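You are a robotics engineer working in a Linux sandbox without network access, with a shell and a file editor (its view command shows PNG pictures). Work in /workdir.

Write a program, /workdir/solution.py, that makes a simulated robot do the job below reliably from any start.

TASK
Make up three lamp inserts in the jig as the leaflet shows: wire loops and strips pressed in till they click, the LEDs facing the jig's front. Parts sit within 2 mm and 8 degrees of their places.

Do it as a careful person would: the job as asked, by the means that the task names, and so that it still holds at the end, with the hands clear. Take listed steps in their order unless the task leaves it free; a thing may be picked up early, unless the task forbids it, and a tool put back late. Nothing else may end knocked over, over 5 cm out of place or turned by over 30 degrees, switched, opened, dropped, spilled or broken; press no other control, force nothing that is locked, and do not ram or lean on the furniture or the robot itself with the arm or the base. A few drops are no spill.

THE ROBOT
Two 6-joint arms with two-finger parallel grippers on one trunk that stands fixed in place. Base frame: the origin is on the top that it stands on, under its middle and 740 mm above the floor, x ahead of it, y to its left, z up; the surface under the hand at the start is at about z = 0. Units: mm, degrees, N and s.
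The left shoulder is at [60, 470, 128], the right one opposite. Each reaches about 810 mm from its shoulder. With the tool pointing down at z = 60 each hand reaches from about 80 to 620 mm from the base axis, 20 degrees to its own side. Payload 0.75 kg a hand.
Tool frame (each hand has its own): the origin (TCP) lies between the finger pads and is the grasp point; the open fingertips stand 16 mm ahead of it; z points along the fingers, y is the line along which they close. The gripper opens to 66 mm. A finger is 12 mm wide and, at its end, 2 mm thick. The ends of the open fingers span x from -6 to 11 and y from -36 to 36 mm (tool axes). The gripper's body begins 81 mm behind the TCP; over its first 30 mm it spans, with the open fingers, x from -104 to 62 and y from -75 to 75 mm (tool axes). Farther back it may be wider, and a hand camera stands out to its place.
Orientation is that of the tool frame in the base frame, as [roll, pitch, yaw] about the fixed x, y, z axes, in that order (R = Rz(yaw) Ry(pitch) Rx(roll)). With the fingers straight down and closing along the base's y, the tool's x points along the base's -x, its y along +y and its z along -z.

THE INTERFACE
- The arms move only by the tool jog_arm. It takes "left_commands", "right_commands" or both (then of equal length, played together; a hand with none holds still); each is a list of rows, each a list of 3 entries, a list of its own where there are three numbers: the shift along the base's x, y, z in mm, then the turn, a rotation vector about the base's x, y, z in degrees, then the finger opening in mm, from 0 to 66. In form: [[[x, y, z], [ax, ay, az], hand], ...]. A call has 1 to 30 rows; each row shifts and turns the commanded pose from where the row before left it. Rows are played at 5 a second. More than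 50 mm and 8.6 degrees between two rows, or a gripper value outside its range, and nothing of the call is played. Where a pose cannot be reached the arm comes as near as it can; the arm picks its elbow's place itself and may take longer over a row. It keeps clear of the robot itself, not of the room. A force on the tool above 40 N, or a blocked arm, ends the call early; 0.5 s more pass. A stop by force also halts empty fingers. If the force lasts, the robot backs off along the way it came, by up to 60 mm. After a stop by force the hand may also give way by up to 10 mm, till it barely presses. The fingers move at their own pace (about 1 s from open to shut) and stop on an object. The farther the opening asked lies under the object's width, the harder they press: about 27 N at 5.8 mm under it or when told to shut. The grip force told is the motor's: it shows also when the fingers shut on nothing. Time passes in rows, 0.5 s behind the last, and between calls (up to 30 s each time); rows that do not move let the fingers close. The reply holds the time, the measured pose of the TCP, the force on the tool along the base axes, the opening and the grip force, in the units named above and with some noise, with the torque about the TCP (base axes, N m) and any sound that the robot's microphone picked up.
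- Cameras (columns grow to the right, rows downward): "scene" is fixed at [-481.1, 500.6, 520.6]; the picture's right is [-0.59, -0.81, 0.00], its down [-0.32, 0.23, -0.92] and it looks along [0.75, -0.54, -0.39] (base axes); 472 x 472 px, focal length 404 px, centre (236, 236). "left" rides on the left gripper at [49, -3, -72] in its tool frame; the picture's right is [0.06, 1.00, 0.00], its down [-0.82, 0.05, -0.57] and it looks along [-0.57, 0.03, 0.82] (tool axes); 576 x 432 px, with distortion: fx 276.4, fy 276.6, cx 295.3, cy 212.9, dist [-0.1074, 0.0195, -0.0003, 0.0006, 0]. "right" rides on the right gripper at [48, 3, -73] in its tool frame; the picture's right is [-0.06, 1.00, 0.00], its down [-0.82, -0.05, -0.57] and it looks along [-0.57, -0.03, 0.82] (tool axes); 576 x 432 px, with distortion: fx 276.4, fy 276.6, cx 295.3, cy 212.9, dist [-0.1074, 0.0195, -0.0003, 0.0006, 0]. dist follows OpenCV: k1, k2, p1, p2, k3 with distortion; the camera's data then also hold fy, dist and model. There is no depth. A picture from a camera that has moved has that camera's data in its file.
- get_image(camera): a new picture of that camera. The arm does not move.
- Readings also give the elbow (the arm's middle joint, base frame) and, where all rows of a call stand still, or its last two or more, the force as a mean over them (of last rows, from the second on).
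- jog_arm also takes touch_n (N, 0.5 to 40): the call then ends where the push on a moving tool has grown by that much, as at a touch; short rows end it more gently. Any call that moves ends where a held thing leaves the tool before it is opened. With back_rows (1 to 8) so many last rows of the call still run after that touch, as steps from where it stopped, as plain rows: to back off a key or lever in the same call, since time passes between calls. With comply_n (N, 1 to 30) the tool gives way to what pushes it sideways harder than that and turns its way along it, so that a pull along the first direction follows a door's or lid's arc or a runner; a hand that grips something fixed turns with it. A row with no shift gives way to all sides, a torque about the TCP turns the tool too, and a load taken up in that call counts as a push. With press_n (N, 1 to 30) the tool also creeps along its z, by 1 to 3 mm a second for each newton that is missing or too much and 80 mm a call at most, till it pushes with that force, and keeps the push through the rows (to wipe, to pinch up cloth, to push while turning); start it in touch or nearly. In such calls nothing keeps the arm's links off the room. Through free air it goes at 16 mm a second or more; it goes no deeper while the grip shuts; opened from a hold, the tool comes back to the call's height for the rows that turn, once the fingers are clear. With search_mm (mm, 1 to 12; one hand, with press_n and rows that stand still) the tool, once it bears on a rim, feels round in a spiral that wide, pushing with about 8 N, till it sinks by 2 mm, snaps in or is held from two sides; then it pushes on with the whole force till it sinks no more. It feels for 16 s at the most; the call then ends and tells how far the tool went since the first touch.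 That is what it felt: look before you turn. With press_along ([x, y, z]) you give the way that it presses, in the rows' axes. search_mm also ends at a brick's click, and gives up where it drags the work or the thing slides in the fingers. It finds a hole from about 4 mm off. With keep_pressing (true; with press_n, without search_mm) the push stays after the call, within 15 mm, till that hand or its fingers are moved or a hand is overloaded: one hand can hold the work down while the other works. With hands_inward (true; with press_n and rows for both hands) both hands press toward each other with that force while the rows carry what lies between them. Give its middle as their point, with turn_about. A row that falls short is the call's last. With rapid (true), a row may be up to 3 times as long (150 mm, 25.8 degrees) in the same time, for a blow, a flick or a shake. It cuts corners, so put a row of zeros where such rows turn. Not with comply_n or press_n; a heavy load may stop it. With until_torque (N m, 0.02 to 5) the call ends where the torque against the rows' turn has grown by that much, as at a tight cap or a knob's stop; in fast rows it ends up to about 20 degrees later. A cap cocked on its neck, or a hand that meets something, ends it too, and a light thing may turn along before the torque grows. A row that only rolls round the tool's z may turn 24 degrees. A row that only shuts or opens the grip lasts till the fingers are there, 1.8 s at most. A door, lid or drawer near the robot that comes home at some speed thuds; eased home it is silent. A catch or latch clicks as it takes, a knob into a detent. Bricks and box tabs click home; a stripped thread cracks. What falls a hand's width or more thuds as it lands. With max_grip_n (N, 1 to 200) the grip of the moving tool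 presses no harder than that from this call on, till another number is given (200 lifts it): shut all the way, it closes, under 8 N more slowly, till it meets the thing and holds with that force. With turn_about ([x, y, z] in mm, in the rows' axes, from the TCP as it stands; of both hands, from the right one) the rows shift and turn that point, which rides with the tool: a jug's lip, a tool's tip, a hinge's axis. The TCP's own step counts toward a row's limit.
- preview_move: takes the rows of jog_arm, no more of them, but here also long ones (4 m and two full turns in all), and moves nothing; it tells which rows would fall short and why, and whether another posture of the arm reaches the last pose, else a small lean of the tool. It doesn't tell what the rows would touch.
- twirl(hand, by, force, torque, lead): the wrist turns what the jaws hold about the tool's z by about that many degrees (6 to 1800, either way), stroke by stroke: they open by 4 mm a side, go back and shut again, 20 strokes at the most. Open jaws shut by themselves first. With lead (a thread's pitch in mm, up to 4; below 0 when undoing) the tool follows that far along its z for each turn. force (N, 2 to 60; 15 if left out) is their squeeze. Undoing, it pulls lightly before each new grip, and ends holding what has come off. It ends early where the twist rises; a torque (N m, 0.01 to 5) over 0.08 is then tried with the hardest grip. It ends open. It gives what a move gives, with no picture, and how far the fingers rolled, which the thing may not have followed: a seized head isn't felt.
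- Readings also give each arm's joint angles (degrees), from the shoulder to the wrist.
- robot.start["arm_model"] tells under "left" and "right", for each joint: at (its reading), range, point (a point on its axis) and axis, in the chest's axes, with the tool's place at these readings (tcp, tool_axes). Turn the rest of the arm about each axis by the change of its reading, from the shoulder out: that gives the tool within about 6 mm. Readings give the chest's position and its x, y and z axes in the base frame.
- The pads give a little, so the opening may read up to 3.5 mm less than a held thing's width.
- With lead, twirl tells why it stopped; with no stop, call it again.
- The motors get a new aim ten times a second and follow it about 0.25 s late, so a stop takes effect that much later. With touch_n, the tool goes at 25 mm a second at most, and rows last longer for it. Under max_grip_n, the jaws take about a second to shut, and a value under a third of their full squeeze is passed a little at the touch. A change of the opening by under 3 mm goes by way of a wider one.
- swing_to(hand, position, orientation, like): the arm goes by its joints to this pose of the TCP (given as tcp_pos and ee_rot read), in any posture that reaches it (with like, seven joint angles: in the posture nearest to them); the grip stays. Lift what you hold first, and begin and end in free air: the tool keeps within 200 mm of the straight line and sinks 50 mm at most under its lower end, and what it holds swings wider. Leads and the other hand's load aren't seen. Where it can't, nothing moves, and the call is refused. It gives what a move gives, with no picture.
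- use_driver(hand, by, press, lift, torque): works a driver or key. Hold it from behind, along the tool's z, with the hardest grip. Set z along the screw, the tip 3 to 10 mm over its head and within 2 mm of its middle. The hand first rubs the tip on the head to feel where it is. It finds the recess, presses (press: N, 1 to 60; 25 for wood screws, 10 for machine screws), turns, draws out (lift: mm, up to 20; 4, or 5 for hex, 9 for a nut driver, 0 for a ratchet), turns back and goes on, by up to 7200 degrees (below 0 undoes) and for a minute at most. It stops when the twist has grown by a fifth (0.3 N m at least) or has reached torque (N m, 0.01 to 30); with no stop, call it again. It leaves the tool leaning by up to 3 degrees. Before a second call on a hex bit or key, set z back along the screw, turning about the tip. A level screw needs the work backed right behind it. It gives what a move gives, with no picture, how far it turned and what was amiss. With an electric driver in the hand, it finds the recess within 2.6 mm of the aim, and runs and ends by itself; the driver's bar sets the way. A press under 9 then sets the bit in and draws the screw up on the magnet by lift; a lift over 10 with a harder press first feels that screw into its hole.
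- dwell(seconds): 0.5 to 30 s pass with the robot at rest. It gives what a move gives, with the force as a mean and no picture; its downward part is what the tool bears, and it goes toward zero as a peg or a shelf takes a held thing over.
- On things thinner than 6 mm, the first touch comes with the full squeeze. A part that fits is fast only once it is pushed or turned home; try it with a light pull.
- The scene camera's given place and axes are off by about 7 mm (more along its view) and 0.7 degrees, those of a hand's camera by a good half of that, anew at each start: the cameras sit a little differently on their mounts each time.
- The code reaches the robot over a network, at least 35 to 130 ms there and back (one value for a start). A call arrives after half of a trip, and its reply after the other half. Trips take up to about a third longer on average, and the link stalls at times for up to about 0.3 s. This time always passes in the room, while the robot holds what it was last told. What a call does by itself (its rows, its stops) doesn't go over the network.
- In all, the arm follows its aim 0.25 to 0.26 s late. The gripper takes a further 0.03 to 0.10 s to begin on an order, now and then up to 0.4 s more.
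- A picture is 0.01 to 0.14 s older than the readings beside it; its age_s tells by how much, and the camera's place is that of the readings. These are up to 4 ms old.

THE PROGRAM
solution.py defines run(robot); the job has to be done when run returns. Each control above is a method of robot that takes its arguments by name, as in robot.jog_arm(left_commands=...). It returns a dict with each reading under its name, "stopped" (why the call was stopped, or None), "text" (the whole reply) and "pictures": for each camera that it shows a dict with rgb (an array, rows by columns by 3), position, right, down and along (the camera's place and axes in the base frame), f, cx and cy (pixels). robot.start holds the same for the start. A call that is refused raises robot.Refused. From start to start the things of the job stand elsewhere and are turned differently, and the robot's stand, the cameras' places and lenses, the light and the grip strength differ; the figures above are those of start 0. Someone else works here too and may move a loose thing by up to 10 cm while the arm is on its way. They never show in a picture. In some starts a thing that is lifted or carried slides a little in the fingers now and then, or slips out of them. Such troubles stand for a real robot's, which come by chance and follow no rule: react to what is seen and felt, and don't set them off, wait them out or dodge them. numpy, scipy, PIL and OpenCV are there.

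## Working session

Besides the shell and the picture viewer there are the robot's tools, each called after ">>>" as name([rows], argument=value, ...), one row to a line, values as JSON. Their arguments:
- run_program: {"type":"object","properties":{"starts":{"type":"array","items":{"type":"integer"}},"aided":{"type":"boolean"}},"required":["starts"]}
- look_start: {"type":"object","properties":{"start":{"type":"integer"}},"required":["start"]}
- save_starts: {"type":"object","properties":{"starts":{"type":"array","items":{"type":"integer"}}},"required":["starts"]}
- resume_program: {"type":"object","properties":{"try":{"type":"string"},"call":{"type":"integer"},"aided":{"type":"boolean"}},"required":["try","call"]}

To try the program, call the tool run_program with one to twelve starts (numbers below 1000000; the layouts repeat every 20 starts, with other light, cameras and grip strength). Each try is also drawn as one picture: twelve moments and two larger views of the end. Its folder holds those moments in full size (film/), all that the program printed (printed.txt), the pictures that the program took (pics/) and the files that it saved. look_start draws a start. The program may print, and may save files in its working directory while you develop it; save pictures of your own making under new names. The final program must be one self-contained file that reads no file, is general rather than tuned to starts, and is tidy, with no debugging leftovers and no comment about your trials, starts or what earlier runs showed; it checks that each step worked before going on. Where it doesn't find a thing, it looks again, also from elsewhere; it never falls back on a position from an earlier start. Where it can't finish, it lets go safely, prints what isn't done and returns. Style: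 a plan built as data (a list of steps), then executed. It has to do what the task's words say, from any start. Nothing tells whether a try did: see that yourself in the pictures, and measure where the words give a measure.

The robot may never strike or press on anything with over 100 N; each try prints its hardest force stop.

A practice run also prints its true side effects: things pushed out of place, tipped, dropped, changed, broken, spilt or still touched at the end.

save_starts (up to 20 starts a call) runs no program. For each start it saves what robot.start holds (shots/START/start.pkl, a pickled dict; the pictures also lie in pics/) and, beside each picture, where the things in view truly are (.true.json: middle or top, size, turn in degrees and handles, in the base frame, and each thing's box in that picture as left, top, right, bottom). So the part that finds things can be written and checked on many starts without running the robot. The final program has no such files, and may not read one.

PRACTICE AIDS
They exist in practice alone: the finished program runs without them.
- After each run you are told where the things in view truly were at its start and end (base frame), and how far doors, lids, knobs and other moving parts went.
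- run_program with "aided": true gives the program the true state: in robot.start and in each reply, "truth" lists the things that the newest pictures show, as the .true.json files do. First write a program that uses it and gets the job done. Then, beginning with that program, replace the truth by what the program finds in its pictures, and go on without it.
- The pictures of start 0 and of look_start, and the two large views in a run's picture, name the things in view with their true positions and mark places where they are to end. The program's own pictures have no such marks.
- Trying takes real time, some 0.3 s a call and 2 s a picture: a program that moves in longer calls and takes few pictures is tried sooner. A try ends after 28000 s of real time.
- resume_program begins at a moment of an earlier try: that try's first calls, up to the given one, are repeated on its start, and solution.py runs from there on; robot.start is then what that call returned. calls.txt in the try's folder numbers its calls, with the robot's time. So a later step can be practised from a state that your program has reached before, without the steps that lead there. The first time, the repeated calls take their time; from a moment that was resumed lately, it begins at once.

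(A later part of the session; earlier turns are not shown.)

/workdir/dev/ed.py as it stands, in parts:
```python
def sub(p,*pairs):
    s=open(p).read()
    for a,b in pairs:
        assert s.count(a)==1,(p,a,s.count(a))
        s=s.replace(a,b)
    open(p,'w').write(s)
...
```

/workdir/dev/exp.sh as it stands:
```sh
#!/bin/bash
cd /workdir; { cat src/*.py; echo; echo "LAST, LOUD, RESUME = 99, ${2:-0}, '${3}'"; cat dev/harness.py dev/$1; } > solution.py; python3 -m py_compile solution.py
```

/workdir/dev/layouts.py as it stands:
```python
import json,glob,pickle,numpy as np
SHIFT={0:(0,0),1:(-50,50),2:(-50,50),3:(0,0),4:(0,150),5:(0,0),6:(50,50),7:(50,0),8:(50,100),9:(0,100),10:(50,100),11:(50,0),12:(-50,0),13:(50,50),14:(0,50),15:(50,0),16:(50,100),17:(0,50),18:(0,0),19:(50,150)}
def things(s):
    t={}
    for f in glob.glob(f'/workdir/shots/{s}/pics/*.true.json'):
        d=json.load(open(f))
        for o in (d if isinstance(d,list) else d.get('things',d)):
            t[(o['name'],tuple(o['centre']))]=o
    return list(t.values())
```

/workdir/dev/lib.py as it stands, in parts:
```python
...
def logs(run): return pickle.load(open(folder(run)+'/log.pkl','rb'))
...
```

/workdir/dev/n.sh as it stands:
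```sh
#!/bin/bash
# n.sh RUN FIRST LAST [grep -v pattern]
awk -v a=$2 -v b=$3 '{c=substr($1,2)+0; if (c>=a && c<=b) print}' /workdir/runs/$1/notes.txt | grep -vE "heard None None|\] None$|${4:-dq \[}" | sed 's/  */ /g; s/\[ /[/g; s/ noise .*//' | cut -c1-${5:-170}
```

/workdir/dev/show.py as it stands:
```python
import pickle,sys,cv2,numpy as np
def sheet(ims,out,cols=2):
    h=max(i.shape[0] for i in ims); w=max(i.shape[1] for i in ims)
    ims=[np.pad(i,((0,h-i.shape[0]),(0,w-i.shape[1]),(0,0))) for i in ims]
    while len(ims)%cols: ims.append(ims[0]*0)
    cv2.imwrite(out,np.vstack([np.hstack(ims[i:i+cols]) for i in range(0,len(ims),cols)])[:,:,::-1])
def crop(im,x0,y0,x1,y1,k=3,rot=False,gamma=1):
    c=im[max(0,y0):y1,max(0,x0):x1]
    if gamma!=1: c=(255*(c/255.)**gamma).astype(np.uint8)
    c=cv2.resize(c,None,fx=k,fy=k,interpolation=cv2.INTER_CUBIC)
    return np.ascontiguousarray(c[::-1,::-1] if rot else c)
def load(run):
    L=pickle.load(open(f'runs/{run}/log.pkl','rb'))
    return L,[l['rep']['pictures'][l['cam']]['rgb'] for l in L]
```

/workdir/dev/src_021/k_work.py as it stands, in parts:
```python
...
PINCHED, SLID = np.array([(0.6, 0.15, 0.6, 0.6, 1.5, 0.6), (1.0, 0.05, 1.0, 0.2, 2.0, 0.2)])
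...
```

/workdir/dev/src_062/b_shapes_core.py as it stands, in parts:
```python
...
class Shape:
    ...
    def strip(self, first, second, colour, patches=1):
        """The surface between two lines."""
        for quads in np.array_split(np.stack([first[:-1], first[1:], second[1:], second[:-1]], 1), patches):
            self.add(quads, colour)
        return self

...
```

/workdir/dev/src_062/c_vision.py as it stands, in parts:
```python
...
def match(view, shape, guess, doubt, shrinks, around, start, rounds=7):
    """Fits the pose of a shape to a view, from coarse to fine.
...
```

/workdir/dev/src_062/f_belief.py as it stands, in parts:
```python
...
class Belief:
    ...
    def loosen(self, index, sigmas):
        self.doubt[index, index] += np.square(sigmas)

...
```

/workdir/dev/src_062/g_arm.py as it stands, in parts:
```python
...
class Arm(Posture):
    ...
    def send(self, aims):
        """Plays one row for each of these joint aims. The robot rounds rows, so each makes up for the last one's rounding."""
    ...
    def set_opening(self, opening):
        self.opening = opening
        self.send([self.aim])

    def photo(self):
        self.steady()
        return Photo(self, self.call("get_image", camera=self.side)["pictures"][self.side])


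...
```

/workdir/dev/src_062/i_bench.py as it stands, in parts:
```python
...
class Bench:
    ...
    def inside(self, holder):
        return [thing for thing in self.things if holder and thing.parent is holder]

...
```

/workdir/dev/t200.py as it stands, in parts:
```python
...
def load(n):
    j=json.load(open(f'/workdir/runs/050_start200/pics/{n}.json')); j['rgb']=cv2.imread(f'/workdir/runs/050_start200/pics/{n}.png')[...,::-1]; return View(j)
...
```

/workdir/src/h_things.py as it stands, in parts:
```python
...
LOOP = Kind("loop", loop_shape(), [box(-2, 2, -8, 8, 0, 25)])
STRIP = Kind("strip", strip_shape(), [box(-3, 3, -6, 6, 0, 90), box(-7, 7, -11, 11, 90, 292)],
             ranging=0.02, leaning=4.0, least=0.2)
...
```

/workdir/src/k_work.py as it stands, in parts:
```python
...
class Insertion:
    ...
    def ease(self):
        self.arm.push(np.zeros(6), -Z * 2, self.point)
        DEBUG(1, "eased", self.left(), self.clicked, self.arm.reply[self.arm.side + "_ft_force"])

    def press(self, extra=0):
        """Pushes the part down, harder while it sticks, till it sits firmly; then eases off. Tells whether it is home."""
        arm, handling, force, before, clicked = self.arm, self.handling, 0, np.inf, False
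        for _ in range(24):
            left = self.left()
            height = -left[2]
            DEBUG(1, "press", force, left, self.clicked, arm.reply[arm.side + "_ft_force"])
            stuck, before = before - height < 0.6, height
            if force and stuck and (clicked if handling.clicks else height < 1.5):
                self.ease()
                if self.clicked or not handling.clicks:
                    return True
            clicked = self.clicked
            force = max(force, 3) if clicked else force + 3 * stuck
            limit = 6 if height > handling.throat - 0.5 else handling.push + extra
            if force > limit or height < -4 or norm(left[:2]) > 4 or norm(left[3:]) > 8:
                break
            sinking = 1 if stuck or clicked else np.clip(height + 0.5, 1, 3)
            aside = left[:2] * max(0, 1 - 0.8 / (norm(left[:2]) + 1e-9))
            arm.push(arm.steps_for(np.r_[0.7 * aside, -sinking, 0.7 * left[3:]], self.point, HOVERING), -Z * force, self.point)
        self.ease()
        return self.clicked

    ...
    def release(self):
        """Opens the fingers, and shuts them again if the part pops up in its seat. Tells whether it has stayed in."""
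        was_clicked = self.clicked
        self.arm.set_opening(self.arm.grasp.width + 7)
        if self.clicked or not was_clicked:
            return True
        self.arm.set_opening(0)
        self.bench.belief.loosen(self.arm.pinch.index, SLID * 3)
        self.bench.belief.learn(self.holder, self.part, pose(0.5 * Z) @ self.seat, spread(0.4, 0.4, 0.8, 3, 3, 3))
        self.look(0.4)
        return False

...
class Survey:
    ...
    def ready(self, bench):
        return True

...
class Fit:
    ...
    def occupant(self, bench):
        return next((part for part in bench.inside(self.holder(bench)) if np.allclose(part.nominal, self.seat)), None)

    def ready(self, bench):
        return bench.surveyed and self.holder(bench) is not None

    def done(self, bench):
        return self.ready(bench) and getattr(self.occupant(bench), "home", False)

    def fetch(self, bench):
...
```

View /workdir/view/a.png

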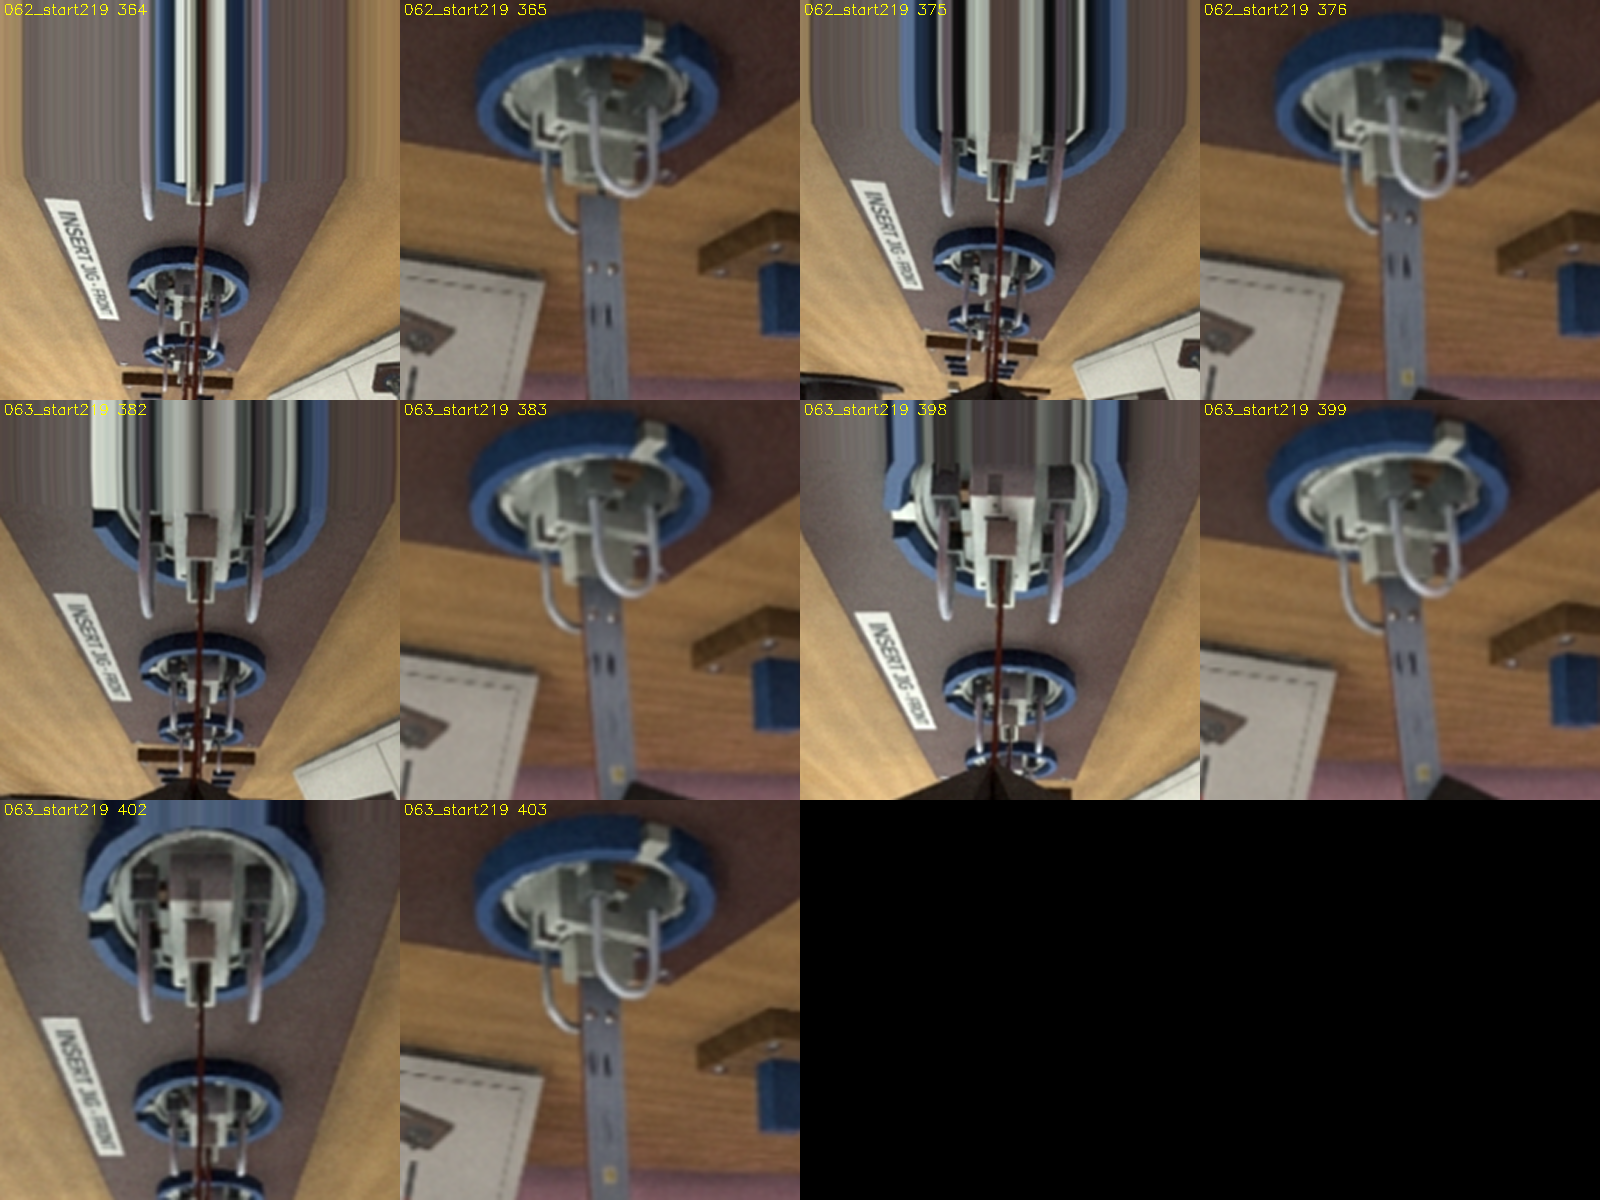

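```bash
cd /workdir; python3 - <<'E'
exec(open('/workdir/dev/lib.py').read())
L,M=logs('062_start219')
for c in range(370,375): print(c,L[c][0],L[c][1],'\n  ',{k:v for k,v in L[c][2].items() if k in('heard','time_s','left_gripper_width','left_tcp_pos')}, '\n  ', [l for l in L[c][2]['text'].split('\n') if not re.match(r'(left|right|chest|time)',l)])
print([(c,r['heard']) for c,(n,k,r) in L.items() if r.get('heard')])
L,M=logs('063_start219')
print([(c,r['heard']) for c,(n,k,r) in L.items() if r.get('heard')])
import collections
cnt=collections.Counter()
for f in sorted(glob.glob('/workdir/runs/0[2-6]*/notes.txt')):
    for m in re.findall(r'\] heard (.*) None',open(f).read()): cnt[m]+=1
print(cnt)
E
cat runs/062_start219/printed.txt | head -20; dev/n.sh 062_start219 396 440 "dq \[|step |settled" 150
```

```text
370 jog_arm {'left_commands': [[[0.3, -0.0, -0.3], [-0.06, 1.01, 0.58], 0.0], [[0.2, -0.1, -0.4], [0.02, -1.06, -0.57], 0.0]]} 
   {'time_s': 501.8, 'left_tcp_pos': [326.5, 252.6, 98.9], 'left_gripper_width': 0.7, 'heard': 'snap'} 
   ['heard: snap']
371 jog_arm {'left_commands': [[[-1.8, 1.6, -3.4], [0.79, 1.27, 0.19], 0.0], [[-1.9, 1.6, -3.4], [0.87, -1.1, -1.16], 0.0]]} 
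   {'time_s': 502.8, 'left_tcp_pos': [326.3, 252.9, 98.4], 'left_gripper_width': 0.7} 
   []
372 jog_arm {'left_commands': [[[0.7, -0.4, 2.4], [-0.29, 1.06, 0.91], 0.0], [[0.7, -0.4, 2.5], [-0.22, -1.44, -0.54], 0.0]]} 
   {'time_s': 503.8, 'left_tcp_pos': [326.1, 252.8, 98.6], 'left_gripper_width': 0.7} 
   []
373 jog_arm {'left_commands': [[[-0.0, 0.0, -0.0], [0.0, 0.0, -0.0], 8.8]]} 
   {'time_s': 505.6, 'left_tcp_pos': [325.7, 252.7, 98.9], 'left_gripper_width': 9.4, 'heard': 'pop'} 
   ['heard: pop']
374 jog_arm {'left_commands': [[[-0.0, 0.0, -0.0], [0.0, 0.0, -0.0], 0.0]]} 
   {'time_s': 506.6, 'left_tcp_pos': [325.8, 252.7, 99.1], 'left_gripper_width': 0.7} 
   []
[(106, 'snap'), (161, 'snap'), (184, 'snap'), (212, 'snap'), (241, 'snap'), (271, 'snap'), (303, 'snap'), (338, 'snap'), (370, 'snap'), (373, 'pop')]
[(370, 'snap'), (373, 'pop'), (409, 'pop'), (416, 'pop'), (417, 'snap')]
Counter({'None': 32002, 'None None': 10009, 'snap': 851, 'pop': 31, 'thud': 8, 'thud, thud': 1})
strip in the left ring: the strip isn't seen well in the hand
strip in the left ring: something is in the left hand's way
putting back: the strip isn't seen where it was
strip in the left ring: no strip is found
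strip in the left ring: no strip is found
Not done: strip in the left ring
calls 540 pics 163 wall 1459 cpu 154
[396] vantage 235.00 27.50 43.86 50.00 0.00 12.00 [30.] [82.62 36.93 65.52 -43.26 43.02 60.88]
[399] see strip True 0.78 inn [0.12 -0.51 -0.03 -0.8 -0.39 -0.23] prior [0.27 2.35 1.25 2.13 0.31 0.76]
[399] see jig True 0.43 inn [1.39 -1.68 0.77 -0.43 0.12 0.26] prior [1.47 0.83 1.12 0.26 0.34 0.36]
[399] see cap False 0.27 inn [0.34 0.09 0.41 0.23 0.21 0.5 ] prior [0.47 0.62 0.49 0.55 0.57 1.03]
[399] see cap False 0.32 inn [0.59 -0.1 1.13 4.72 1.1 1.78] prior [3.16 2.13 2.57 3.07 3.09 6.11]
[400] see jig True 0.70 inn [0.31 2.39 -0.41 0.23 -0.16 0.23] prior [1.74 1.85 2.31 0.35 0.33 0.3 ]
[400] see cap False 0.69 inn [-1.16 0.64 -3.19 0.43 0.45 1.83] prior [0.68 0.48 0.69 0.56 0.57 1.04]
[400] see cap False 0.70 inn [-1.96 1.37 -2.66 1.44 1.24 13.1 ] prior [3.32 3.1 4.06 3.09 3.09 6.1 ]
[400] see strip True 0.79 inn [0.99 -1.91 0.01 -1.04 0.02 0.65] prior [0.88 1.88 1.44 1.71 0.4 0.79]
[400] doubt True False [1.24 1.19 1.11 1.35 0.62 1.26] pinch [-11.57 0.09 -4.96 0.3 -3.86 -0.34]
[401] see strip True 0.78 inn [-0.2 12.28 -10.06 9.36 -0.09 -0.14] prior [0.49 5.19 2.44 4.64 0.5 0.85]
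[401] see jig True 0.44 inn [1.43 -1.88 0.08 -0.42 -0.05 0.05] prior [6.82 3.37 5.05 0.79 1.01 0.99]
[401] see cap False 0.20 inn [-0.17 0.36 -0.09 0.36 0.49 -0.84] prior [0.6 1.16 0.75 0.58 0.67 1.07]
[401] see cap False 0.26 inn [-0.25 -1.11 0.78 2.52 2.57 -2.47] prior [3.19 2.35 2.64 3.08 3.11 6.11]
[402] see jig True 0.82 inn [1.09 0.91 -1.43 0.11 -0.09 0.03] prior [5.62 5.61 6.45 0.99 0.91 0.88]
[402] see cap False 0.67 inn [-1.64 0.21 -3.03 0. 0.54 1.49] prior [0.83 0.52 0.81 0.58 0.62 1.06]
[402] see cap False 0.69 inn [-2.73 2.5 -2.21 1.02 1.1 6.01] prior [3.36 3.11 4.09 3.1 3.09 6.11]
[402] see strip True 0.75 inn [1.76 -5.26 1.18 -5.99 -0.45 1.71] prior [1.16 2.43 2.67 2.24 0.56 0.94]
[402] doubt True False [1.3 1.42 1.39 1.66 0.71 1.35] pinch [-12.19 0.13 -4.45 0.37 -7.68 -0.37]
[402] TROUBLE the strip isn't seen well in the hand
[403] vantage 240.00 14.63 45.28 50.00 0.00 25.00 [30.] [85.39 46.76 44.01 -38.02 53.7 53.51]
[405] see jig True 0.83 inn [0.25 -1.27 -0.8 0.01 -0.07 -0.22] prior [4.8 4.62 5.17 0.81 0.77 0.7 ]
[405] regain 0.70 0.12 [-0. 26.57 62.52 66.02 0. -0.01]
[405] vantage 240.00 14.65 45.27 50.00 0.00 25.00 [30.] [85.39 46.77 44. -38.02 53.7 53.51]
[407] see jig True 0.84 inn [1.08 -0.43 0.22 0.01 -0.25 0.08] prior [0.97 0.49 0.96 0.24 0.31 0.29]
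[407] regain 0.70 0.21 [0. 15.56 67.34 66. 0. -0. ]
[407] vantage 420.00 18.32 104.83 30.00 0.00 38.00 [30.] [45.69 36.24 41.81 25.53 85.97 -57.5 ]
[409] see jig True 0.74 inn [-0.03 0.25 3.58 0.36 -0.71 0.51] prior [6.84 5.28 5.95 0.89 0.79 0.91]
[409] regain 0.70 0.14 [0.05 -215.8 -20.11 -70.01 -0.02 0. ]
[409] == 12 strip in the left ring wall 995
[409] vantage 195.00 41.59 29.01 60.00 180.00 12.00 [30.] [88.01 54.79 46.32 -61.3 56.87 -96.37]
[412] see strip True 0.84 inn [0.01 0.78 4.8 -0.87 -0.23 -0.01] prior [0.42 4.32 2.3 3.93 0.45 0.9 ]
[412] see jig True 0.51 inn [-1.36 -0.04 -1.05 0.01 0.6 0.02] prior [5.36 2.85 3.97 0.64 0.87 0.83]
[412] see cap False 0.20 inn [-1.98 0.41 1.29 0.4 -0.62 -2.26] prior [0.64 1.18 0.84 0.77 0.85 1.47]
[412] see cap False 0.30 inn [9.08 2.03 -0.05 0.71 -3.71 13.95] prior [3.18 2.38 2.66 3.12 3.15 6.2 ]
[413] see jig True 0.72 inn [-3.19 -0.81 -0.71 0.23 0.51 -0.36] prior [4.17 3.74 5.3 0.74 0.75 0.77]
[413] see cap False 0.74 inn [-0.92 2.25 -1.82 -0.35 0.11 1.22] prior [0.85 0.65 1.19 0.79 0.83 1.46]
[413] see cap False 0.73 inn [-0.43 2.91 -1.96 -1.47 0.7 12.43] prior [3.2 2.87 4.03 3.14 3.14 6.19]
[413] see strip True 0.63 inn [2.6 0.2 0.63 -2. -0.08 2.94] prior [1.13 2.65 2.61 2.51 0.62 0.94]
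[413] doubt True False [1.6 1.24 1.56 1.38 0.88 1.67] pinch [-12.05 0.15 -3.11 0.13 -5.79 -0.61]
[414] see strip True 0.81 inn [-0.12 -0.97 0.06 -1.25 -0.07 -0.26] prior [0.5 5.22 2.72 4.62 0.52 0.93]
[414] see jig True 0.48 inn [1.16 0.29 0.91 -0.14 0.07 0.25] prior [6.78 3.54 5.01 0.8 1.06 1.02]
[414] see cap False 0.21 inn [-1.18 0.18 0.57 0.64 -0.08 -0.88] prior [0.65 1.24 0.88 0.78 0.86 1.47]
[414] see cap False 0.29 inn [9.63 1.69 -1.28 -2.9 -4.43 15.3 ] prior [3.18 2.41 2.67 3.12 3.16 6.2 ]
[415] see jig True 0.72 inn [-0.51 0.05 1.05 0.22 0.18 -0.18] prior [5.13 5.04 6.42 1. 0.94 0.93]
[415] see cap False 0.75 inn [-0.66 1.99 -1.75 -0.35 0.01 1.4 ] prior [0.9 0.67 1.26 0.8 0.89 1.46]
[415] see cap False 0.75 inn [0.71 0.39 -1.3 -2.32 4.31 17.32] prior [3.21 2.87 4.05 3.14 3.16 6.19]
[415] see strip True 0.65 inn [1.83 1.58 0.88 0.15 0.18 2.47] prior [1.17 2.77 3. 2.57 0.71 0.99]
[415] doubt True False [1.63 1.27 1.68 1.42 0.9 1.68] pinch [-11.71 0.19 -2.83 -0.18 -5.1 -0.67]
[421] see strip True 0.84 inn [-0.9 1.07 1.71 -1.33 0.87 -0.3 ] prior [0.2 1.62 1.73 1.46 0.29 0.86]
[421] see cap True 0.79 inn [-4.11 1.1 6.2 0.58 1.85 0.08] prior [1.22 1.22 1.37 0.77 0.87 1.47]
[422] see cap True 0.30 inn [0.69 -0.52 -0. 0.35 0.09 -0.11] prior [0.92 0.69 1.27 0.55 0.68 0.66]
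[422] see strip True 0.35 inn [0.06 2.01 1.39 0.29 -0. 0.27] prior [0.79 1.24 1.42 1.32 0.62 0.9 ]
[422] doubt True True [0.35 0.65 0.97 0.98 0.51 1. ] pinch [-16.56 0.21 -3.64 -0.09 -4.99 -0.07]
[425] TROUBLE something is in the left hand's way
[426] vantage 240.00 13.97 28.84 50.00 0.00 25.00 [30.] [89.85 47.24 46.44 -47.04 64.84 72.45]
[428] see jig True 0.81 inn [2.15 -0.62 -3.09 -0.01 -0.13 -0.17] prior [6.43 6.84 7.39 1.22 1.14 1.1 ]
[428] regain 0.70 0.18 [0.01 10.42 70.99 66.82 0. -0.01]
[428] vantage 240.00 13.98 43.77 50.00 0.00 25.00 [30.] [84.39 32.6 72.84 -46.46 42.11 65.8 ]
[430] see jig True 0.70 inn [0.9 1.24 1.34 -0.01 0.08 0.04] prior [1.86 2.08 2.39 0.37 0.35 0.35]
[430] regain 0.70 0.16 [-0.07 -256.01 -64.84 -67.57 0.01 -0.01]
[430] vantage 350.00 14.63 103.53 50.00 0.00 25.00 [30.] [41.28 27.85 75.29 51.37 61.55 -83.27]
[432] see jig True 0.66 inn [1.71 0.62 0.77 0.4 -0.29 -0.09] prior [8.03 5.46 7.43 0.97 1.13 1.08]
[432] regain 0.70 0.11 [-0.02 -13.38 7.7 3.6 -0. 0.01]
[434] see strip True 0.69 inn [0.86 -1.58 0.37 -0.58 -1.22 -0.02] prior [0.41 4.16 2.09 3.71 0.44 0.91]
[434] see jig True 0.73 inn [0.4 -10.09 0.41 -1.31 0.13 0.71] prior [7.39 3.87 6.04 0.81 0.97 0.84]
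[434] see strip rack False 0.02 inn [0.99 -0.79 0.05 0.01 -0.13 -0.2 ] prior [1.44 1.83 1.73 0.29 0.42 0.32]
[434] see strip rack False 0.02 inn [1.36 0.54 -1.24 0.11 -0.16 0.16] prior [2.93 2.79 2.53 0.51 0.65 0.56]
[434] doubt True False [1.32 3.08 2.62 2.5 0.5 0.96] pinch [-16.44 0.2 -3.63 0.19 -4.7 -0.71]
[435] see strip True 0.70 inn [0.26 -2.86 0.94 -1.64 -0.6 -0.27] prior [0.5 5.65 3.05 5.12 0.52 1.01]
[435] see jig True 0.77 inn [-1. -5.22 -1.06 -0.69 0.06 0.42] prior [8.32 4.43 6.8 0.88 1.06 0.95]
[435] see strip rack False 0.06 inn [2.18 -0.49 0.67 0.03 -0.27 -0.34] prior [1.61 1.97 1.93 0.32 0.43 0.35]
[435] see strip rack False 0.06 inn [2.5 0.49 -0.15 0.07 -0.41 0.14] prior [3.04 2.9 2.67 0.53 0.65 0.57]
[435] doubt True False [1.53 3.39 3.56 2.97 0.52 1.05] pinch [-16.05 0.23 -4.09 0.31 -3.27 -0.91]
```

```bash
cd /workdir; cat > dev/p219.py <<'E'
def truth(r, tag):
    for t in r.get('truth') or []:
        m = t.get('middle') or t.get('top')
        if m and abs(m[1] - 240) < 25 and 290 < m[0] < 345: print(tag, {k: v for k, v in t.items() if k not in ('box', 'handles')})
def experiment(robot):
    truth(robot._r.start, 'start')
    for cam in ('left', 'right', 'scene'):
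        truth(robot._r.get_image(camera=cam), cam)
    r = robot._r.dwell(seconds=3); print(r.get('heard'))
    truth(robot._r.get_image(camera='right'), 'later')
E
dev/exp.sh p219.py 0 ''
```

```text
(no output)
```

>>> resume_program(try="062_start219", call=373, aided=true)

```text
start 219: the program ran to its end; ended at 510 s after 5 calls; force stops 0; side effects: ins strip3 is still touched; picture: runs/064_start219/film.png
truly, at the start (base frame, mm): switch cap middle [180.0, 257.0, 11.0], turned 104.0 degrees; switch cap middle [296.0, 370.0, 11.0], turned -103.0 degrees; switch cap middle [213.0, 420.0, 11.0], turned -174.0 degrees; wire loop middle [289.0, -79.0, 24.0], turned -90.0 degrees; wire loop middle [289.0, -124.0, 24.0], turned -90.0 degrees; light strip middle [417.0, 498.0, 156.0], turned 180.0 degrees; wire loop middle [289.0, -169.0, 24.0], turned -90.0 degrees; wire loop middle [341.0, -79.0, 24.0], turned -90.0 degrees; light strip middle [417.0, 440.0, 156.0], turned 180.0 degrees; wire loop middle [341.0, -124.0, 24.0], turned -90.0 degrees; wire loop middle [341.0, -171.0, 24.0], turned -90.0 degrees; light strip middle [417.0, 382.0, 156.0], turned 180.0 degrees; insert leaflet middle [544.0, 81.0, 133.0], turned -100.0 degrees; led stick middle [407.0, -382.0, 44.0], turned -90.0 degrees; battery middle [363.0, -382.0, 35.0], turned -90.0 degrees; white knob middle [270.0, -360.0, 8.0], turned -90.0 degrees
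truly, at the end (base frame, mm): switch cap middle [316.0, 60.0, 23.0], turned 178.0 degrees; switch cap middle [316.0, 240.0, 23.0], turned -179.0 degrees; switch cap middle [317.0, 150.0, 23.0], turned 180.0 degrees; wire loop middle [331.0, 240.0, 28.0], turned 1.0 degrees; wire loop middle [331.0, 150.0, 28.0], turned -1.0 degrees; light strip middle [319.0, 60.0, 169.0], turned 178.0 degrees; wire loop middle [307.0, 239.0, 28.0], turned 2.0 degrees; light strip middle [319.0, 150.0, 169.0], turned -179.0 degrees; wire loop middle [307.0, 150.0, 28.0], turned -1.0 degrees; wire loop middle [307.0, 60.0, 28.0], turned -3.0 degrees; light strip middle [330.0, 240.0, 168.0], turned -178.0 degrees; insert leaflet middle [544.0, 81.0, 133.0], turned -100.0 degrees
None
calls 0 pics 0 wall 7 cpu 0
```

```bash
cd /workdir; cat > dev/p219.py <<'E'
def truth(robot, tag):
    r = robot._r.get_image(camera='right')
    T = r.get('truth') or []
    T = T if isinstance(T, list) else next(v for v in T.values() if isinstance(v, list))
    out = []
    for t in T:
        s = str({k: v for k, v in t.items() if 'box' not in k and k != 'handles'})
        if 'strip' in s: out.append(s)
    print(tag, out)
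def experiment(robot):
    R = robot._r
    print(str(R.get_image(camera='right').get('truth'))[:700])
    def jog(shift, spin=(0, 0, 0), w=0.0):
        r = R.jog_arm(left_commands=[[list(shift), [spin[0], spin[1] + 1.0, spin[2]], w], [[0, 0, 0], [0, -1.0, 0], w]])
        print(shift, r['left_tcp_pos'], r['left_ee_rot'], r['left_ft_force'], r.get('heard')); return r
    jog((0, 0, 0)); truth(robot, 'shut')
    jog((0, 0, -4)); truth(robot, 'down')
    jog((0, 0, -4)); truth(robot, 'down')
    for s in ((-3, 0, 0), (-3, 0, 0), (6, 0, 0), (3, 0, 0), (-3, 0, 0), (0, 4, 0), (0, -8, 0), (0, 4, 0), (0, 0, 8), (0, 0, 4), (0, 0, 3), (0, 0, -7), (0, 0, -5)):
        jog(s); truth(robot, '')
E
dev/exp.sh p219.py 0 ''
```

```text
(no output)
```

>>> resume_program(try="062_start219", call=373, aided=true)

```text
start 219: the program ran to its end; ended at 523 s after 33 calls; force stops 0; side effects: ins strip3 is still touched; picture: runs/065_start219/film.png
truly, at the start (base frame, mm): switch cap middle [180.0, 257.0, 11.0], turned 104.0 degrees; switch cap middle [296.0, 370.0, 11.0], turned -103.0 degrees; switch cap middle [213.0, 420.0, 11.0], turned -174.0 degrees; wire loop middle [289.0, -79.0, 24.0], turned -90.0 degrees; wire loop middle [289.0, -124.0, 24.0], turned -90.0 degrees; light strip middle [417.0, 498.0, 156.0], turned 180.0 degrees; wire loop middle [289.0, -169.0, 24.0], turned -90.0 degrees; wire loop middle [341.0, -79.0, 24.0], turned -90.0 degrees; light strip middle [417.0, 440.0, 156.0], turned 180.0 degrees; wire loop middle [341.0, -124.0, 24.0], turned -90.0 degrees; wire loop middle [341.0, -171.0, 24.0], turned -90.0 degrees; light strip middle [417.0, 382.0, 156.0], turned 180.0 degrees; insert leaflet middle [544.0,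 81.0, 133.0], turned -100.0 degrees; led stick middle [407.0, -382.0, 44.0], turned -90.0 degrees; battery middle [363.0, -382.0, 35.0], turned -90.0 degrees; white knob middle [270.0, -360.0, 8.0], turned -90.0 degrees
truly, at the end (base frame, mm): switch cap middle [316.0, 60.0, 23.0], turned 178.0 degrees; switch cap middle [318.0, 240.0, 22.0], turned -178.0 degrees; switch cap middle [317.0, 150.0, 23.0], turned 180.0 degrees; wire loop middle [332.0, 240.0, 28.0], turned 2.0 degrees; wire loop middle [331.0, 150.0, 28.0], turned -1.0 degrees; light strip middle [319.0, 60.0, 169.0], turned 178.0 degrees; wire loop middle [331.0, 60.0, 28.0], turned 3.0 degrees; wire loop middle [308.0, 239.0, 28.0], turned 3.0 degrees; light strip middle [319.0, 150.0, 169.0], turned -179.0 degrees; wire loop middle [307.0, 150.0, 28.0], turned -1.0 degrees; wire loop middle [307.0, 60.0, 28.0], turned -3.0 degrees; light strip middle [322.0, 240.0, 168.0], turned -180.0 degrees; insert leaflet middle [544.0, 81.0, 133.0], turned -100.0 degrees
.3] [3.3, -3.4, 0.9] None
 ["{'name': 'light strip', 'centre': [319.0, 60.0, 169.0], 'size': [2.0, 10.0, 288.0], 'yaw': 178.0, 'tilt': 0, 'foot_top_z': [25.0, 313.0]}", "{'name': 'light strip', 'centre': [319.0, 150.0, 169.0], 'size': [2.0, 10.0, 288.0], 'yaw': -179.0, 'tilt': 0, 'foot_top_z': [25.0, 313.0]}", "{'name': 'light strip', 'centre': [320.0, 238.0, 169.0], 'size': [2.0, 10.0, 288.0], 'yaw': -179.0, 'tilt': 1, 'foot_top_z': [24.0, 313.0]}"]
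(0, 0, 4) [324.9, 253.2, 98.2] [-176.8, 59.8, 94.8] [4.4, -3.3, -3.3] None
 ["{'name': 'light strip', 'centre': [319.0, 60.0, 169.0], 'size': [2.0, 10.0, 288.0], 'yaw': 178.0, 'tilt': 0, 'foot_top_z': [25.0, 313.0]}", "{'name': 'light strip', 'centre': [319.0, 150.0, 169.0], 'size': [2.0, 10.0, 288.0], 'yaw': -179.0, 'tilt': 0, 'foot_top_z': [25.0, 313.0]}", "{'name': 'light strip', 'centre': [319.0, 240.0, 169.0], 'size': [2.0, 10.0, 288.0], 'yaw': -179.0, 'tilt': 0, 'foot_top_z': [25.0, 313.0]}"]
(0, 0, 3) [324.8, 253.8, 100.6] [-177.4, 59.7, 94.2] [3.4, -1.0, -4.5] None
 ["{'name': 'light strip', 'centre': [319.0, 60.0, 169.0], 'size': [2.0, 10.0, 288.0], 'yaw': 178.0, 'tilt': 0, 'foot_top_z': [25.0, 313.0]}", "{'name': 'light strip', 'centre': [319.0, 150.0, 169.0], 'size': [2.0, 10.0, 288.0], 'yaw': -179.0, 'tilt': 0, 'foot_top_z': [25.0, 313.0]}", "{'name': 'light strip', 'centre': [320.0, 242.0, 171.0], 'size': [2.0, 10.0, 288.0], 'yaw': -179.0, 'tilt': 1, 'foot_top_z': [27.0, 315.0]}"]
(0, 0, -7) [326.5, 254.0, 98.2] [-177.6, 59.7, 94.4] [3.8, 0.2, 4.0] None
 ["{'name': 'light strip', 'centre': [319.0, 60.0, 169.0], 'size': [2.0, 10.0, 288.0], 'yaw': 178.0, 'tilt': 0, 'foot_top_z': [25.0, 313.0]}", "{'name': 'light strip', 'centre': [319.0, 150.0, 169.0], 'size': [2.0, 10.0, 288.0], 'yaw': -179.0, 'tilt': 0, 'foot_top_z': [25.0, 313.0]}", "{'name': 'light strip', 'centre': [323.0, 242.0, 169.0], 'size': [2.0, 10.0, 288.0], 'yaw': -179.0, 'tilt': 2, 'foot_top_z': [25.0, 313.0]}"]
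(0, 0, -5) [326.7, 253.2, 97.9] [-178.7, 60.2, 93.1] [1.0, 0.4, 10.1] None
 ["{'name': 'light strip', 'centre': [319.0, 60.0, 169.0], 'size': [2.0, 10.0, 288.0], 'yaw': 178.0, 'tilt': 0, 'foot_top_z': [25.0, 313.0]}", "{'name': 'light strip', 'centre': [319.0, 150.0, 169.0], 'size': [2.0, 10.0, 288.0], 'yaw': -179.0, 'tilt': 0, 'foot_top_z': [25.0, 313.0]}", "{'name': 'light strip', 'centre': [322.0, 240.0, 168.0], 'size': [2.0, 10.0, 288.0], 'yaw': -180.0, 'tilt': 1, 'foot_top_z': [24.0, 312.0]}"]
calls 0 pics 0 wall 40 cpu 1
```

```bash
cd /workdir; python3 - <<'E'
import re
for l in open('runs/065_start219/printed.txt'):
    l=l.strip()
    if "[{" in l[:3] : print(l[:300]); continue
    if 'light strip' in l: print('      ',l[l.rfind("'centre'"):])
    else: print(l[:200])
E
```

```text
[{'name': 'switch cap', 'centre': [316.0, 60.0, 23.0], 'size': [46.0, 42.0, 21.0], 'yaw': 178.0, 'tilt': 0, 'foot_top_z': [12.0, 33.0]}, {'name': 'switch cap', 'centre': [316.0, 240.0, 23.0], 'size': [46.0, 42.0, 21.0], 'yaw': -179.0, 'tilt': 0, 'foot_top_z': [12.0, 33.0]}, {'name': 'switch cap', 'c
(0, 0, 0) [325.7, 253.2, 98.3] [-176.8, 60.2, 95.2] [3.3, -1.0, 1.9] snap
       'centre': [321.0, 240.0, 168.0], 'size': [2.0, 10.0, 288.0], 'yaw': -179.0, 'tilt': 1, 'foot_top_z': [24.0, 312.0]}"]
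(0, 0, -4) [326.2, 253.0, 98.2] [-178.2, 60.4, 93.9] [1.4, 0.9, 8.1] None
       'centre': [322.0, 240.0, 168.0], 'size': [2.0, 10.0, 288.0], 'yaw': -180.0, 'tilt': 1, 'foot_top_z': [24.0, 312.0]}"]
(0, 0, -4) [326.9, 252.2, 98.0] [-178.9, 60.9, 93.3] [-1.8, 1.9, 15.7] None
       'centre': [323.0, 238.0, 168.0], 'size': [2.0, 10.0, 288.0], 'yaw': -180.0, 'tilt': 2, 'foot_top_z': [24.0, 312.0]}"]
(-3, 0, 0) [326.6, 252.2, 97.9] [-178.9, 61.0, 93.5] [2.2, 0.7, 12.6] None
       'centre': [322.0, 238.0, 168.0], 'size': [2.0, 10.0, 288.0], 'yaw': -180.0, 'tilt': 1, 'foot_top_z': [24.0, 312.0]}"]
(-3, 0, 0) [325.7, 252.6, 98.0] [-179.3, 61.3, 93.5] [5.1, 0.3, 11.2] None
       'centre': [320.0, 239.0, 168.0], 'size': [2.0, 10.0, 288.0], 'yaw': -179.0, 'tilt': 1, 'foot_top_z': [24.0, 312.0]}"]
(6, 0, 0) [326.7, 252.4, 97.9] [-178.3, 61.2, 94.0] [-1.1, 1.8, 13.0] None
       'centre': [322.0, 238.0, 168.0], 'size': [2.0, 10.0, 288.0], 'yaw': -180.0, 'tilt': 1, 'foot_top_z': [24.0, 312.0]}"]
(3, 0, 0) [327.2, 252.2, 98.1] [-178.2, 61.1, 93.6] [-6.5, 3.4, 14.6] None
       'centre': [324.0, 238.0, 168.0], 'size': [2.0, 10.0, 288.0], 'yaw': -180.0, 'tilt': 2, 'foot_top_z': [24.0, 312.0]}"]
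(-3, 0, 0) [327.0, 252.0, 98.1] [-178.2, 60.9, 93.6] [0.4, 2.8, 10.9] None
       'centre': [323.0, 237.0, 168.0], 'size': [2.0, 10.0, 288.0], 'yaw': -180.0, 'tilt': 2, 'foot_top_z': [24.0, 312.0]}"]
(0, 4, 0) [326.4, 253.0, 97.9] [-178.4, 61.0, 93.3] [0.7, -2.5, 10.5] None
       'centre': [321.0, 239.0, 168.0], 'size': [2.0, 10.0, 288.0], 'yaw': -180.0, 'tilt': 1, 'foot_top_z': [24.0, 312.0]}"]
(0, -8, 0) [327.4, 250.7, 98.0] [-178.2, 61.1, 93.9] [-3.4, 5.5, 15.7] None
       'centre': [324.0, 234.0, 168.0], 'size': [2.0, 10.0, 288.0], 'yaw': -180.0, 'tilt': 3, 'foot_top_z': [24.0, 312.0]}"]
(0, 4, 0) [327.1, 250.7, 98.0] [-178.2, 61.2, 93.9] [1.3, -0.7, 12.1] None
       'centre': [323.0, 234.0, 168.0], 'size': [2.0, 10.0, 288.0], 'yaw': -180.0, 'tilt': 3, 'foot_top_z': [24.0, 312.0]}"]
(0, 0, 8) [325.2, 252.3, 97.9] [-177.5, 60.3, 94.3] [3.3, -3.4, 0.9] None
       'centre': [320.0, 238.0, 169.0], 'size': [2.0, 10.0, 288.0], 'yaw': -179.0, 'tilt': 1, 'foot_top_z': [24.0, 313.0]}"]
(0, 0, 4) [324.9, 253.2, 98.2] [-176.8, 59.8, 94.8] [4.4, -3.3, -3.3] None
       'centre': [319.0, 240.0, 169.0], 'size': [2.0, 10.0, 288.0], 'yaw': -179.0, 'tilt': 0, 'foot_top_z': [25.0, 313.0]}"]
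(0, 0, 3) [324.8, 253.8, 100.6] [-177.4, 59.7, 94.2] [3.4, -1.0, -4.5] None
       'centre': [320.0, 242.0, 171.0], 'size': [2.0, 10.0, 288.0], 'yaw': -179.0, 'tilt': 1, 'foot_top_z': [27.0, 315.0]}"]
(0, 0, -7) [326.5, 254.0, 98.2] [-177.6, 59.7, 94.4] [3.8, 0.2, 4.0] None
       'centre': [323.0, 242.0, 169.0], 'size': [2.0, 10.0, 288.0], 'yaw': -179.0, 'tilt': 2, 'foot_top_z': [25.0, 313.0]}"]
(0, 0, -5) [326.7, 253.2, 97.9] [-178.7, 60.2, 93.1] [1.0, 0.4, 10.1] None
       'centre': [322.0, 240.0, 168.0], 'size': [2.0, 10.0, 288.0], 'yaw': -180.0, 'tilt': 1, 'foot_top_z': [24.0, 312.0]}"]
calls 0 pics 0 wall 40 cpu 1
```

```bash
cd /workdir; cat > dev/p219.py <<'E'
def experiment(robot):
    R = robot._r
    def show(tag, r):
        T = [t for t in r.get('truth') or [] if abs(t['centre'][1] - 240) < 15 and t['name'] != 'wire loop']
        print(tag, r.get('time_s'), r.get('left_gripper_width'), r.get('left_ft_force'), r.get('heard'), [(t['centre'], t['tilt']) for t in T]); return r
    def row(w, n=1, dz=0): return R.jog_arm(left_commands=[[[0, 0, dz], [0, 0, 0], w]] * n)
    show('shut', row(0.0))
    show('img', R.get_image(camera='right'))
    show('dwell', R.dwell(seconds=1))
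    show('img', R.get_image(camera='right'))
    show('open', row(8.8))
    show('img', R.get_image(camera='right'))
    show('shut', row(0.0))
    show('still', row(0.0, 3))
    show('img', R.get_image(camera='right'))
    show('open', row(8.8))
    show('img', R.get_image(camera='right'))
    show('open', row(20))
    show('img', R.get_image(camera='right'))
E
dev/exp.sh p219.py 0 ''; python3 - <<'E'
import pickle,glob,collections
c=collections.Counter()
for f in glob.glob('/workdir/runs/06[0-2]*/log.pkl')[:6]:
    L,_=pickle.load(open(f,'rb'))
    for n,k,r in L.values(): c[n,r.get('heard')]+=1
print(c)
print(list(L[max(c for c in L if L[c][0]=='get_image')][2].keys()))
E
```

```text
Counter({('jog_arm', None): 1444, ('get_image', None): 595, ('jog_arm', 'snap'): 47, ('swing_to', None): 10, ('start', None): 5, ('jog_arm', 'pop'): 1})
['stopped', 'text', 'taken', 'pictures']
```

>>> resume_program(try="062_start219", call=373, aided=true)

```text
start 219: the program ran to its end; ended at 514 s after 13 calls; force stops 0; side effects: none; picture: runs/066_start219/film.png
truly, at the start (base frame, mm): switch cap middle [180.0, 257.0, 11.0], turned 104.0 degrees; switch cap middle [296.0, 370.0, 11.0], turned -103.0 degrees; switch cap middle [213.0, 420.0, 11.0], turned -174.0 degrees; wire loop middle [289.0, -79.0, 24.0], turned -90.0 degrees; wire loop middle [289.0, -124.0, 24.0], turned -90.0 degrees; light strip middle [417.0, 498.0, 156.0], turned 180.0 degrees; wire loop middle [289.0, -169.0, 24.0], turned -90.0 degrees; wire loop middle [341.0, -79.0, 24.0], turned -90.0 degrees; light strip middle [417.0, 440.0, 156.0], turned 180.0 degrees; wire loop middle [341.0, -124.0, 24.0], turned -90.0 degrees; wire loop middle [341.0, -171.0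, 24.0], turned -90.0 degrees; light strip middle [417.0, 382.0, 156.0], turned 180.0 degrees; insert leaflet middle [544.0, 81.0, 133.0], turned -100.0 degrees; led stick middle [407.0, -382.0, 44.0], turned -90.0 degrees; battery middle [363.0, -382.0, 35.0], turned -90.0 degrees; white knob middle [270.0, -360.0, 8.0], turned -90.0 degrees
truly, at the end (base frame, mm): switch cap middle [316.0, 60.0, 23.0], turned 178.0 degrees; switch cap middle [316.0, 240.0, 23.0], turned -179.0 degrees; switch cap middle [317.0, 150.0, 23.0], turned 180.0 degrees; wire loop middle [331.0, 240.0, 28.0], turned 2.0 degrees; wire loop middle [331.0, 150.0, 28.0], turned -1.0 degrees; light strip middle [319.0, 60.0, 169.0], turned 178.0 degrees; wire loop middle [331.0, 60.0, 28.0], turned 3.0 degrees; wire loop middle [307.0, 239.0, 28.0], turned 2.0 degrees; light strip middle [319.0, 150.0, 169.0], turned -179.0 degrees; wire loop middle [307.0, 150.0, 28.0], turned -1.0 degrees; wire loop middle [307.0, 60.0, 28.0], turned -3.0 degrees; light strip middle [319.0, 240.0, 169.0], turned -179.0 degrees; insert leaflet middle [544.0, 81.0, 133.0], turned -100.0 degrees
shut 506.6 0.7 [-1.5, 0.0, 1.4] None [([316.0, 240.0, 23.0], 0), ([322.0, 240.0, 169.0], 2)]
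img None None None None [([316.0, 240.0, 23.0], 0), ([322.0, 240.0, 169.0], 2)]
dwell 508.2 0.7 [-1.7, -0.5, 0.8] snap [([316.0, 240.0, 23.0], 0), ([322.0, 240.0, 169.0], 2)]
img None None None None [([316.0, 240.0, 23.0], 0), ([322.0, 240.0, 169.0], 2)]
open 509.3 9.4 [1.9, -0.2, 0.8] None [([316.0, 240.0, 23.0], 0), ([319.0, 240.0, 169.0], 0)]
img None None None None [([316.0, 240.0, 23.0], 0), ([319.0, 240.0, 169.0], 0)]
shut 510.4 0.7 [0.7, -0.7, 0.4] None [([317.0, 240.0, 23.0], 1), ([322.0, 240.0, 169.0], 1)]
still 511.6 0.7 [2.0, -0.6, 0.8] None [([316.0, 240.0, 23.0], 1), ([323.0, 240.0, 169.0], 2)]
img None None None None [([316.0, 240.0, 23.0], 1), ([323.0, 240.0, 169.0], 2)]
open 512.6 9.4 [-0.8, -1.1, 0.8] None [([316.0, 240.0, 23.0], 0), ([319.0, 240.0, 169.0], 0)]
img None None None None [([316.0, 240.0, 23.0], 0), ([319.0, 240.0, 169.0], 0)]
open 513.7 20.3 [-0.4, 0.1, 1.0] None [([316.0, 240.0, 23.0], 0), ([319.0, 240.0, 169.0], 0)]
img None None None None [([316.0, 240.0, 23.0], 0), ([319.0, 240.0, 169.0], 0)]
calls 0 pics 0 wall 12 cpu 0
```

```bash
cd /workdir; python3 - <<'E'
import pickle
L,_=pickle.load(open('/workdir/runs/062_start219/log.pkl','rb'))
for c in (375,376): print(repr(L[c][2]['text']),L[c][2]['taken'])
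print(L[377][2]['text'])
E
cat > dev/p219.py <<'E'
def experiment(robot):
    R = robot._r
    def show(tag, r):
        print(tag, r.get('time_s'), r.get('left_gripper_width'), r.get('left_ft_force'), r.get('heard')); return r
    def row(w, n=1, dz=0): return R.jog_arm(left_commands=[[[0, 0, dz], [0, 0, 0], w]] * n)
    show('shut', row(0.0))
    time.sleep(2.0)
    show('dwell', R.dwell(seconds=1))
    show('open', row(20))
E
dev/exp.sh p219.py 0 ''
```

```text
'taken' 
'taken' 
time_s: 509.6
left_tcp_pos: [326.2, 253.1, 98.7]
left_ee_rot: [-177.5, 61.0, 94.3]
left_ft_force: [-3.3, 0.5, 5.8]
left_moment: [0.01, 0.11, -0.03]
left_gripper_width: 0.7
left_finger_force: 22.5
left_joint angles: [9.2, 2.4, 0.0, 137.5, 77.5, 61.7, -132.7]
left_elbow: [131.0, 459.1, 425.0]
right_tcp_pos: [243.3, 184.8, 101.4]
right_ee_rot: [179.9, 57.9, -151.4]
right_ft_force: [-0.8, -2.1, 1.6]
right_moment: [0.0, -0.02, -0.05]
right_gripper_width: 65.8
right_finger_force: 0.1
right_joint angles: [86.5, 54.3, 0.0, 44.8, -57.6, 58.0, 80.0]
right_elbow: [77.2, -192.2, 254.8]
left joints allow a turn about the tool's z of: [40.0, -300.0]
chest position: [-0.0, -0.0, 128.1]
chest axes: [[1.0, 0.0, 0.0001], [0.0, 1.0, 0.0], [-0.0001, 0.0, 1.0]]
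```

>>> resume_program(try="062_start219", call=373)

```text
start 219: the program ran to its end; ended at 512 s after 3 calls; force stops 0; side effects: none; picture: runs/067_start219/film.png
truly, at the start (base frame, mm): switch cap middle [180.0, 257.0, 11.0], turned 104.0 degrees; switch cap middle [296.0, 370.0, 11.0], turned -103.0 degrees; switch cap middle [213.0, 420.0, 11.0], turned -174.0 degrees; wire loop middle [289.0, -79.0, 24.0], turned -90.0 degrees; wire loop middle [289.0, -124.0, 24.0], turned -90.0 degrees; light strip middle [417.0, 498.0, 156.0], turned 180.0 degrees; wire loop middle [289.0, -169.0, 24.0], turned -90.0 degrees; wire loop middle [341.0, -79.0, 24.0], turned -90.0 degrees; light strip middle [417.0, 440.0, 156.0], turned 180.0 degrees; wire loop middle [341.0, -124.0, 24.0], turned -90.0 degrees; wire loop middle [341.0, -171.0, 24.0], turned -90.0 degrees; light strip middle [417.0, 382.0, 156.0], turned 180.0 degrees; insert leaflet middle [544.0, 81.0, 133.0], turned -100.0 degrees; led stick middle [407.0, -382.0, 44.0], turned -90.0 degrees; battery middle [363.0, -382.0, 35.0], turned -90.0 degrees; white knob middle [270.0, -360.0, 8.0], turned -90.0 degrees
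truly, at the end (base frame, mm): switch cap middle [316.0, 60.0, 23.0], turned 178.0 degrees; switch cap middle [316.0, 240.0, 23.0], turned -178.0 degrees; switch cap middle [317.0, 150.0, 23.0], turned 180.0 degrees; wire loop middle [331.0, 240.0, 28.0], turned 2.0 degrees; wire loop middle [331.0, 150.0, 28.0], turned -1.0 degrees; light strip middle [319.0, 60.0, 169.0], turned 178.0 degrees; wire loop middle [331.0, 60.0, 28.0], turned 3.0 degrees; wire loop middle [307.0, 239.0, 28.0], turned 3.0 degrees; light strip middle [319.0, 150.0, 169.0], turned -179.0 degrees; wire loop middle [307.0, 150.0, 28.0], turned -1.0 degrees; wire loop middle [307.0, 60.0, 28.0], turned -3.0 degrees; light strip middle [319.0, 240.0, 169.0], turned -179.0 degrees; insert leaflet middle [544.0, 81.0, 133.0], turned -100.0 degrees
shut 506.6 0.7 [-1.5, 0.0, 1.4] None
dwell 510.4 0.7 [-1.5, -0.5, 0.8] snap
open 511.6 19.6 [1.8, -0.2, 0.8] None
calls 0 pics 0 wall 8 cpu 0
```

```bash
cd /workdir; python3 - <<'E'
exec(open('dev/ed.py').read())
sub('src/g_arm.py',
('''    def photo(self):
''','''    def listen(self):
        """Keeps still for a late click, which would go unheard among photos."""
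        self.send([self.aim] * 8)

    def photo(self):
'''))
sub('src/k_work.py',
('''        self.ease()
        return self.clicked

''','''        self.ease()
        arm.listen()
        return self.clicked

'''),
('''        self.arm.set_opening(0)
        self.bench.belief.loosen(self.arm.pinch.index, SLID * 3)
''','''        self.arm.set_opening(0)
        self.arm.listen()
        self.bench.belief.loosen(self.arm.pinch.index, SLID * 3)
'''),
('''        return bench.surveyed and self.holder(bench) is not None

    def done(self, bench):
        return self.ready(bench) and getattr(self.occupant(bench), "home", False)
''','''        """A step needs its holder, and a loop is out of reach once the strip stands beside it."""
        holder = bench.surveyed and self.holder(bench)
        return bool(holder) and not (self.kind is LOOP and any(part.kind is STRIP for part in bench.inside(holder)))

    def done(self, bench):
        return bench.surveyed and getattr(self.occupant(bench), "home", False)
'''))
E
dev/build.sh 99 0 /workdir/runs/062_start219/state12.pkl:373
```

```text
(no output)
```

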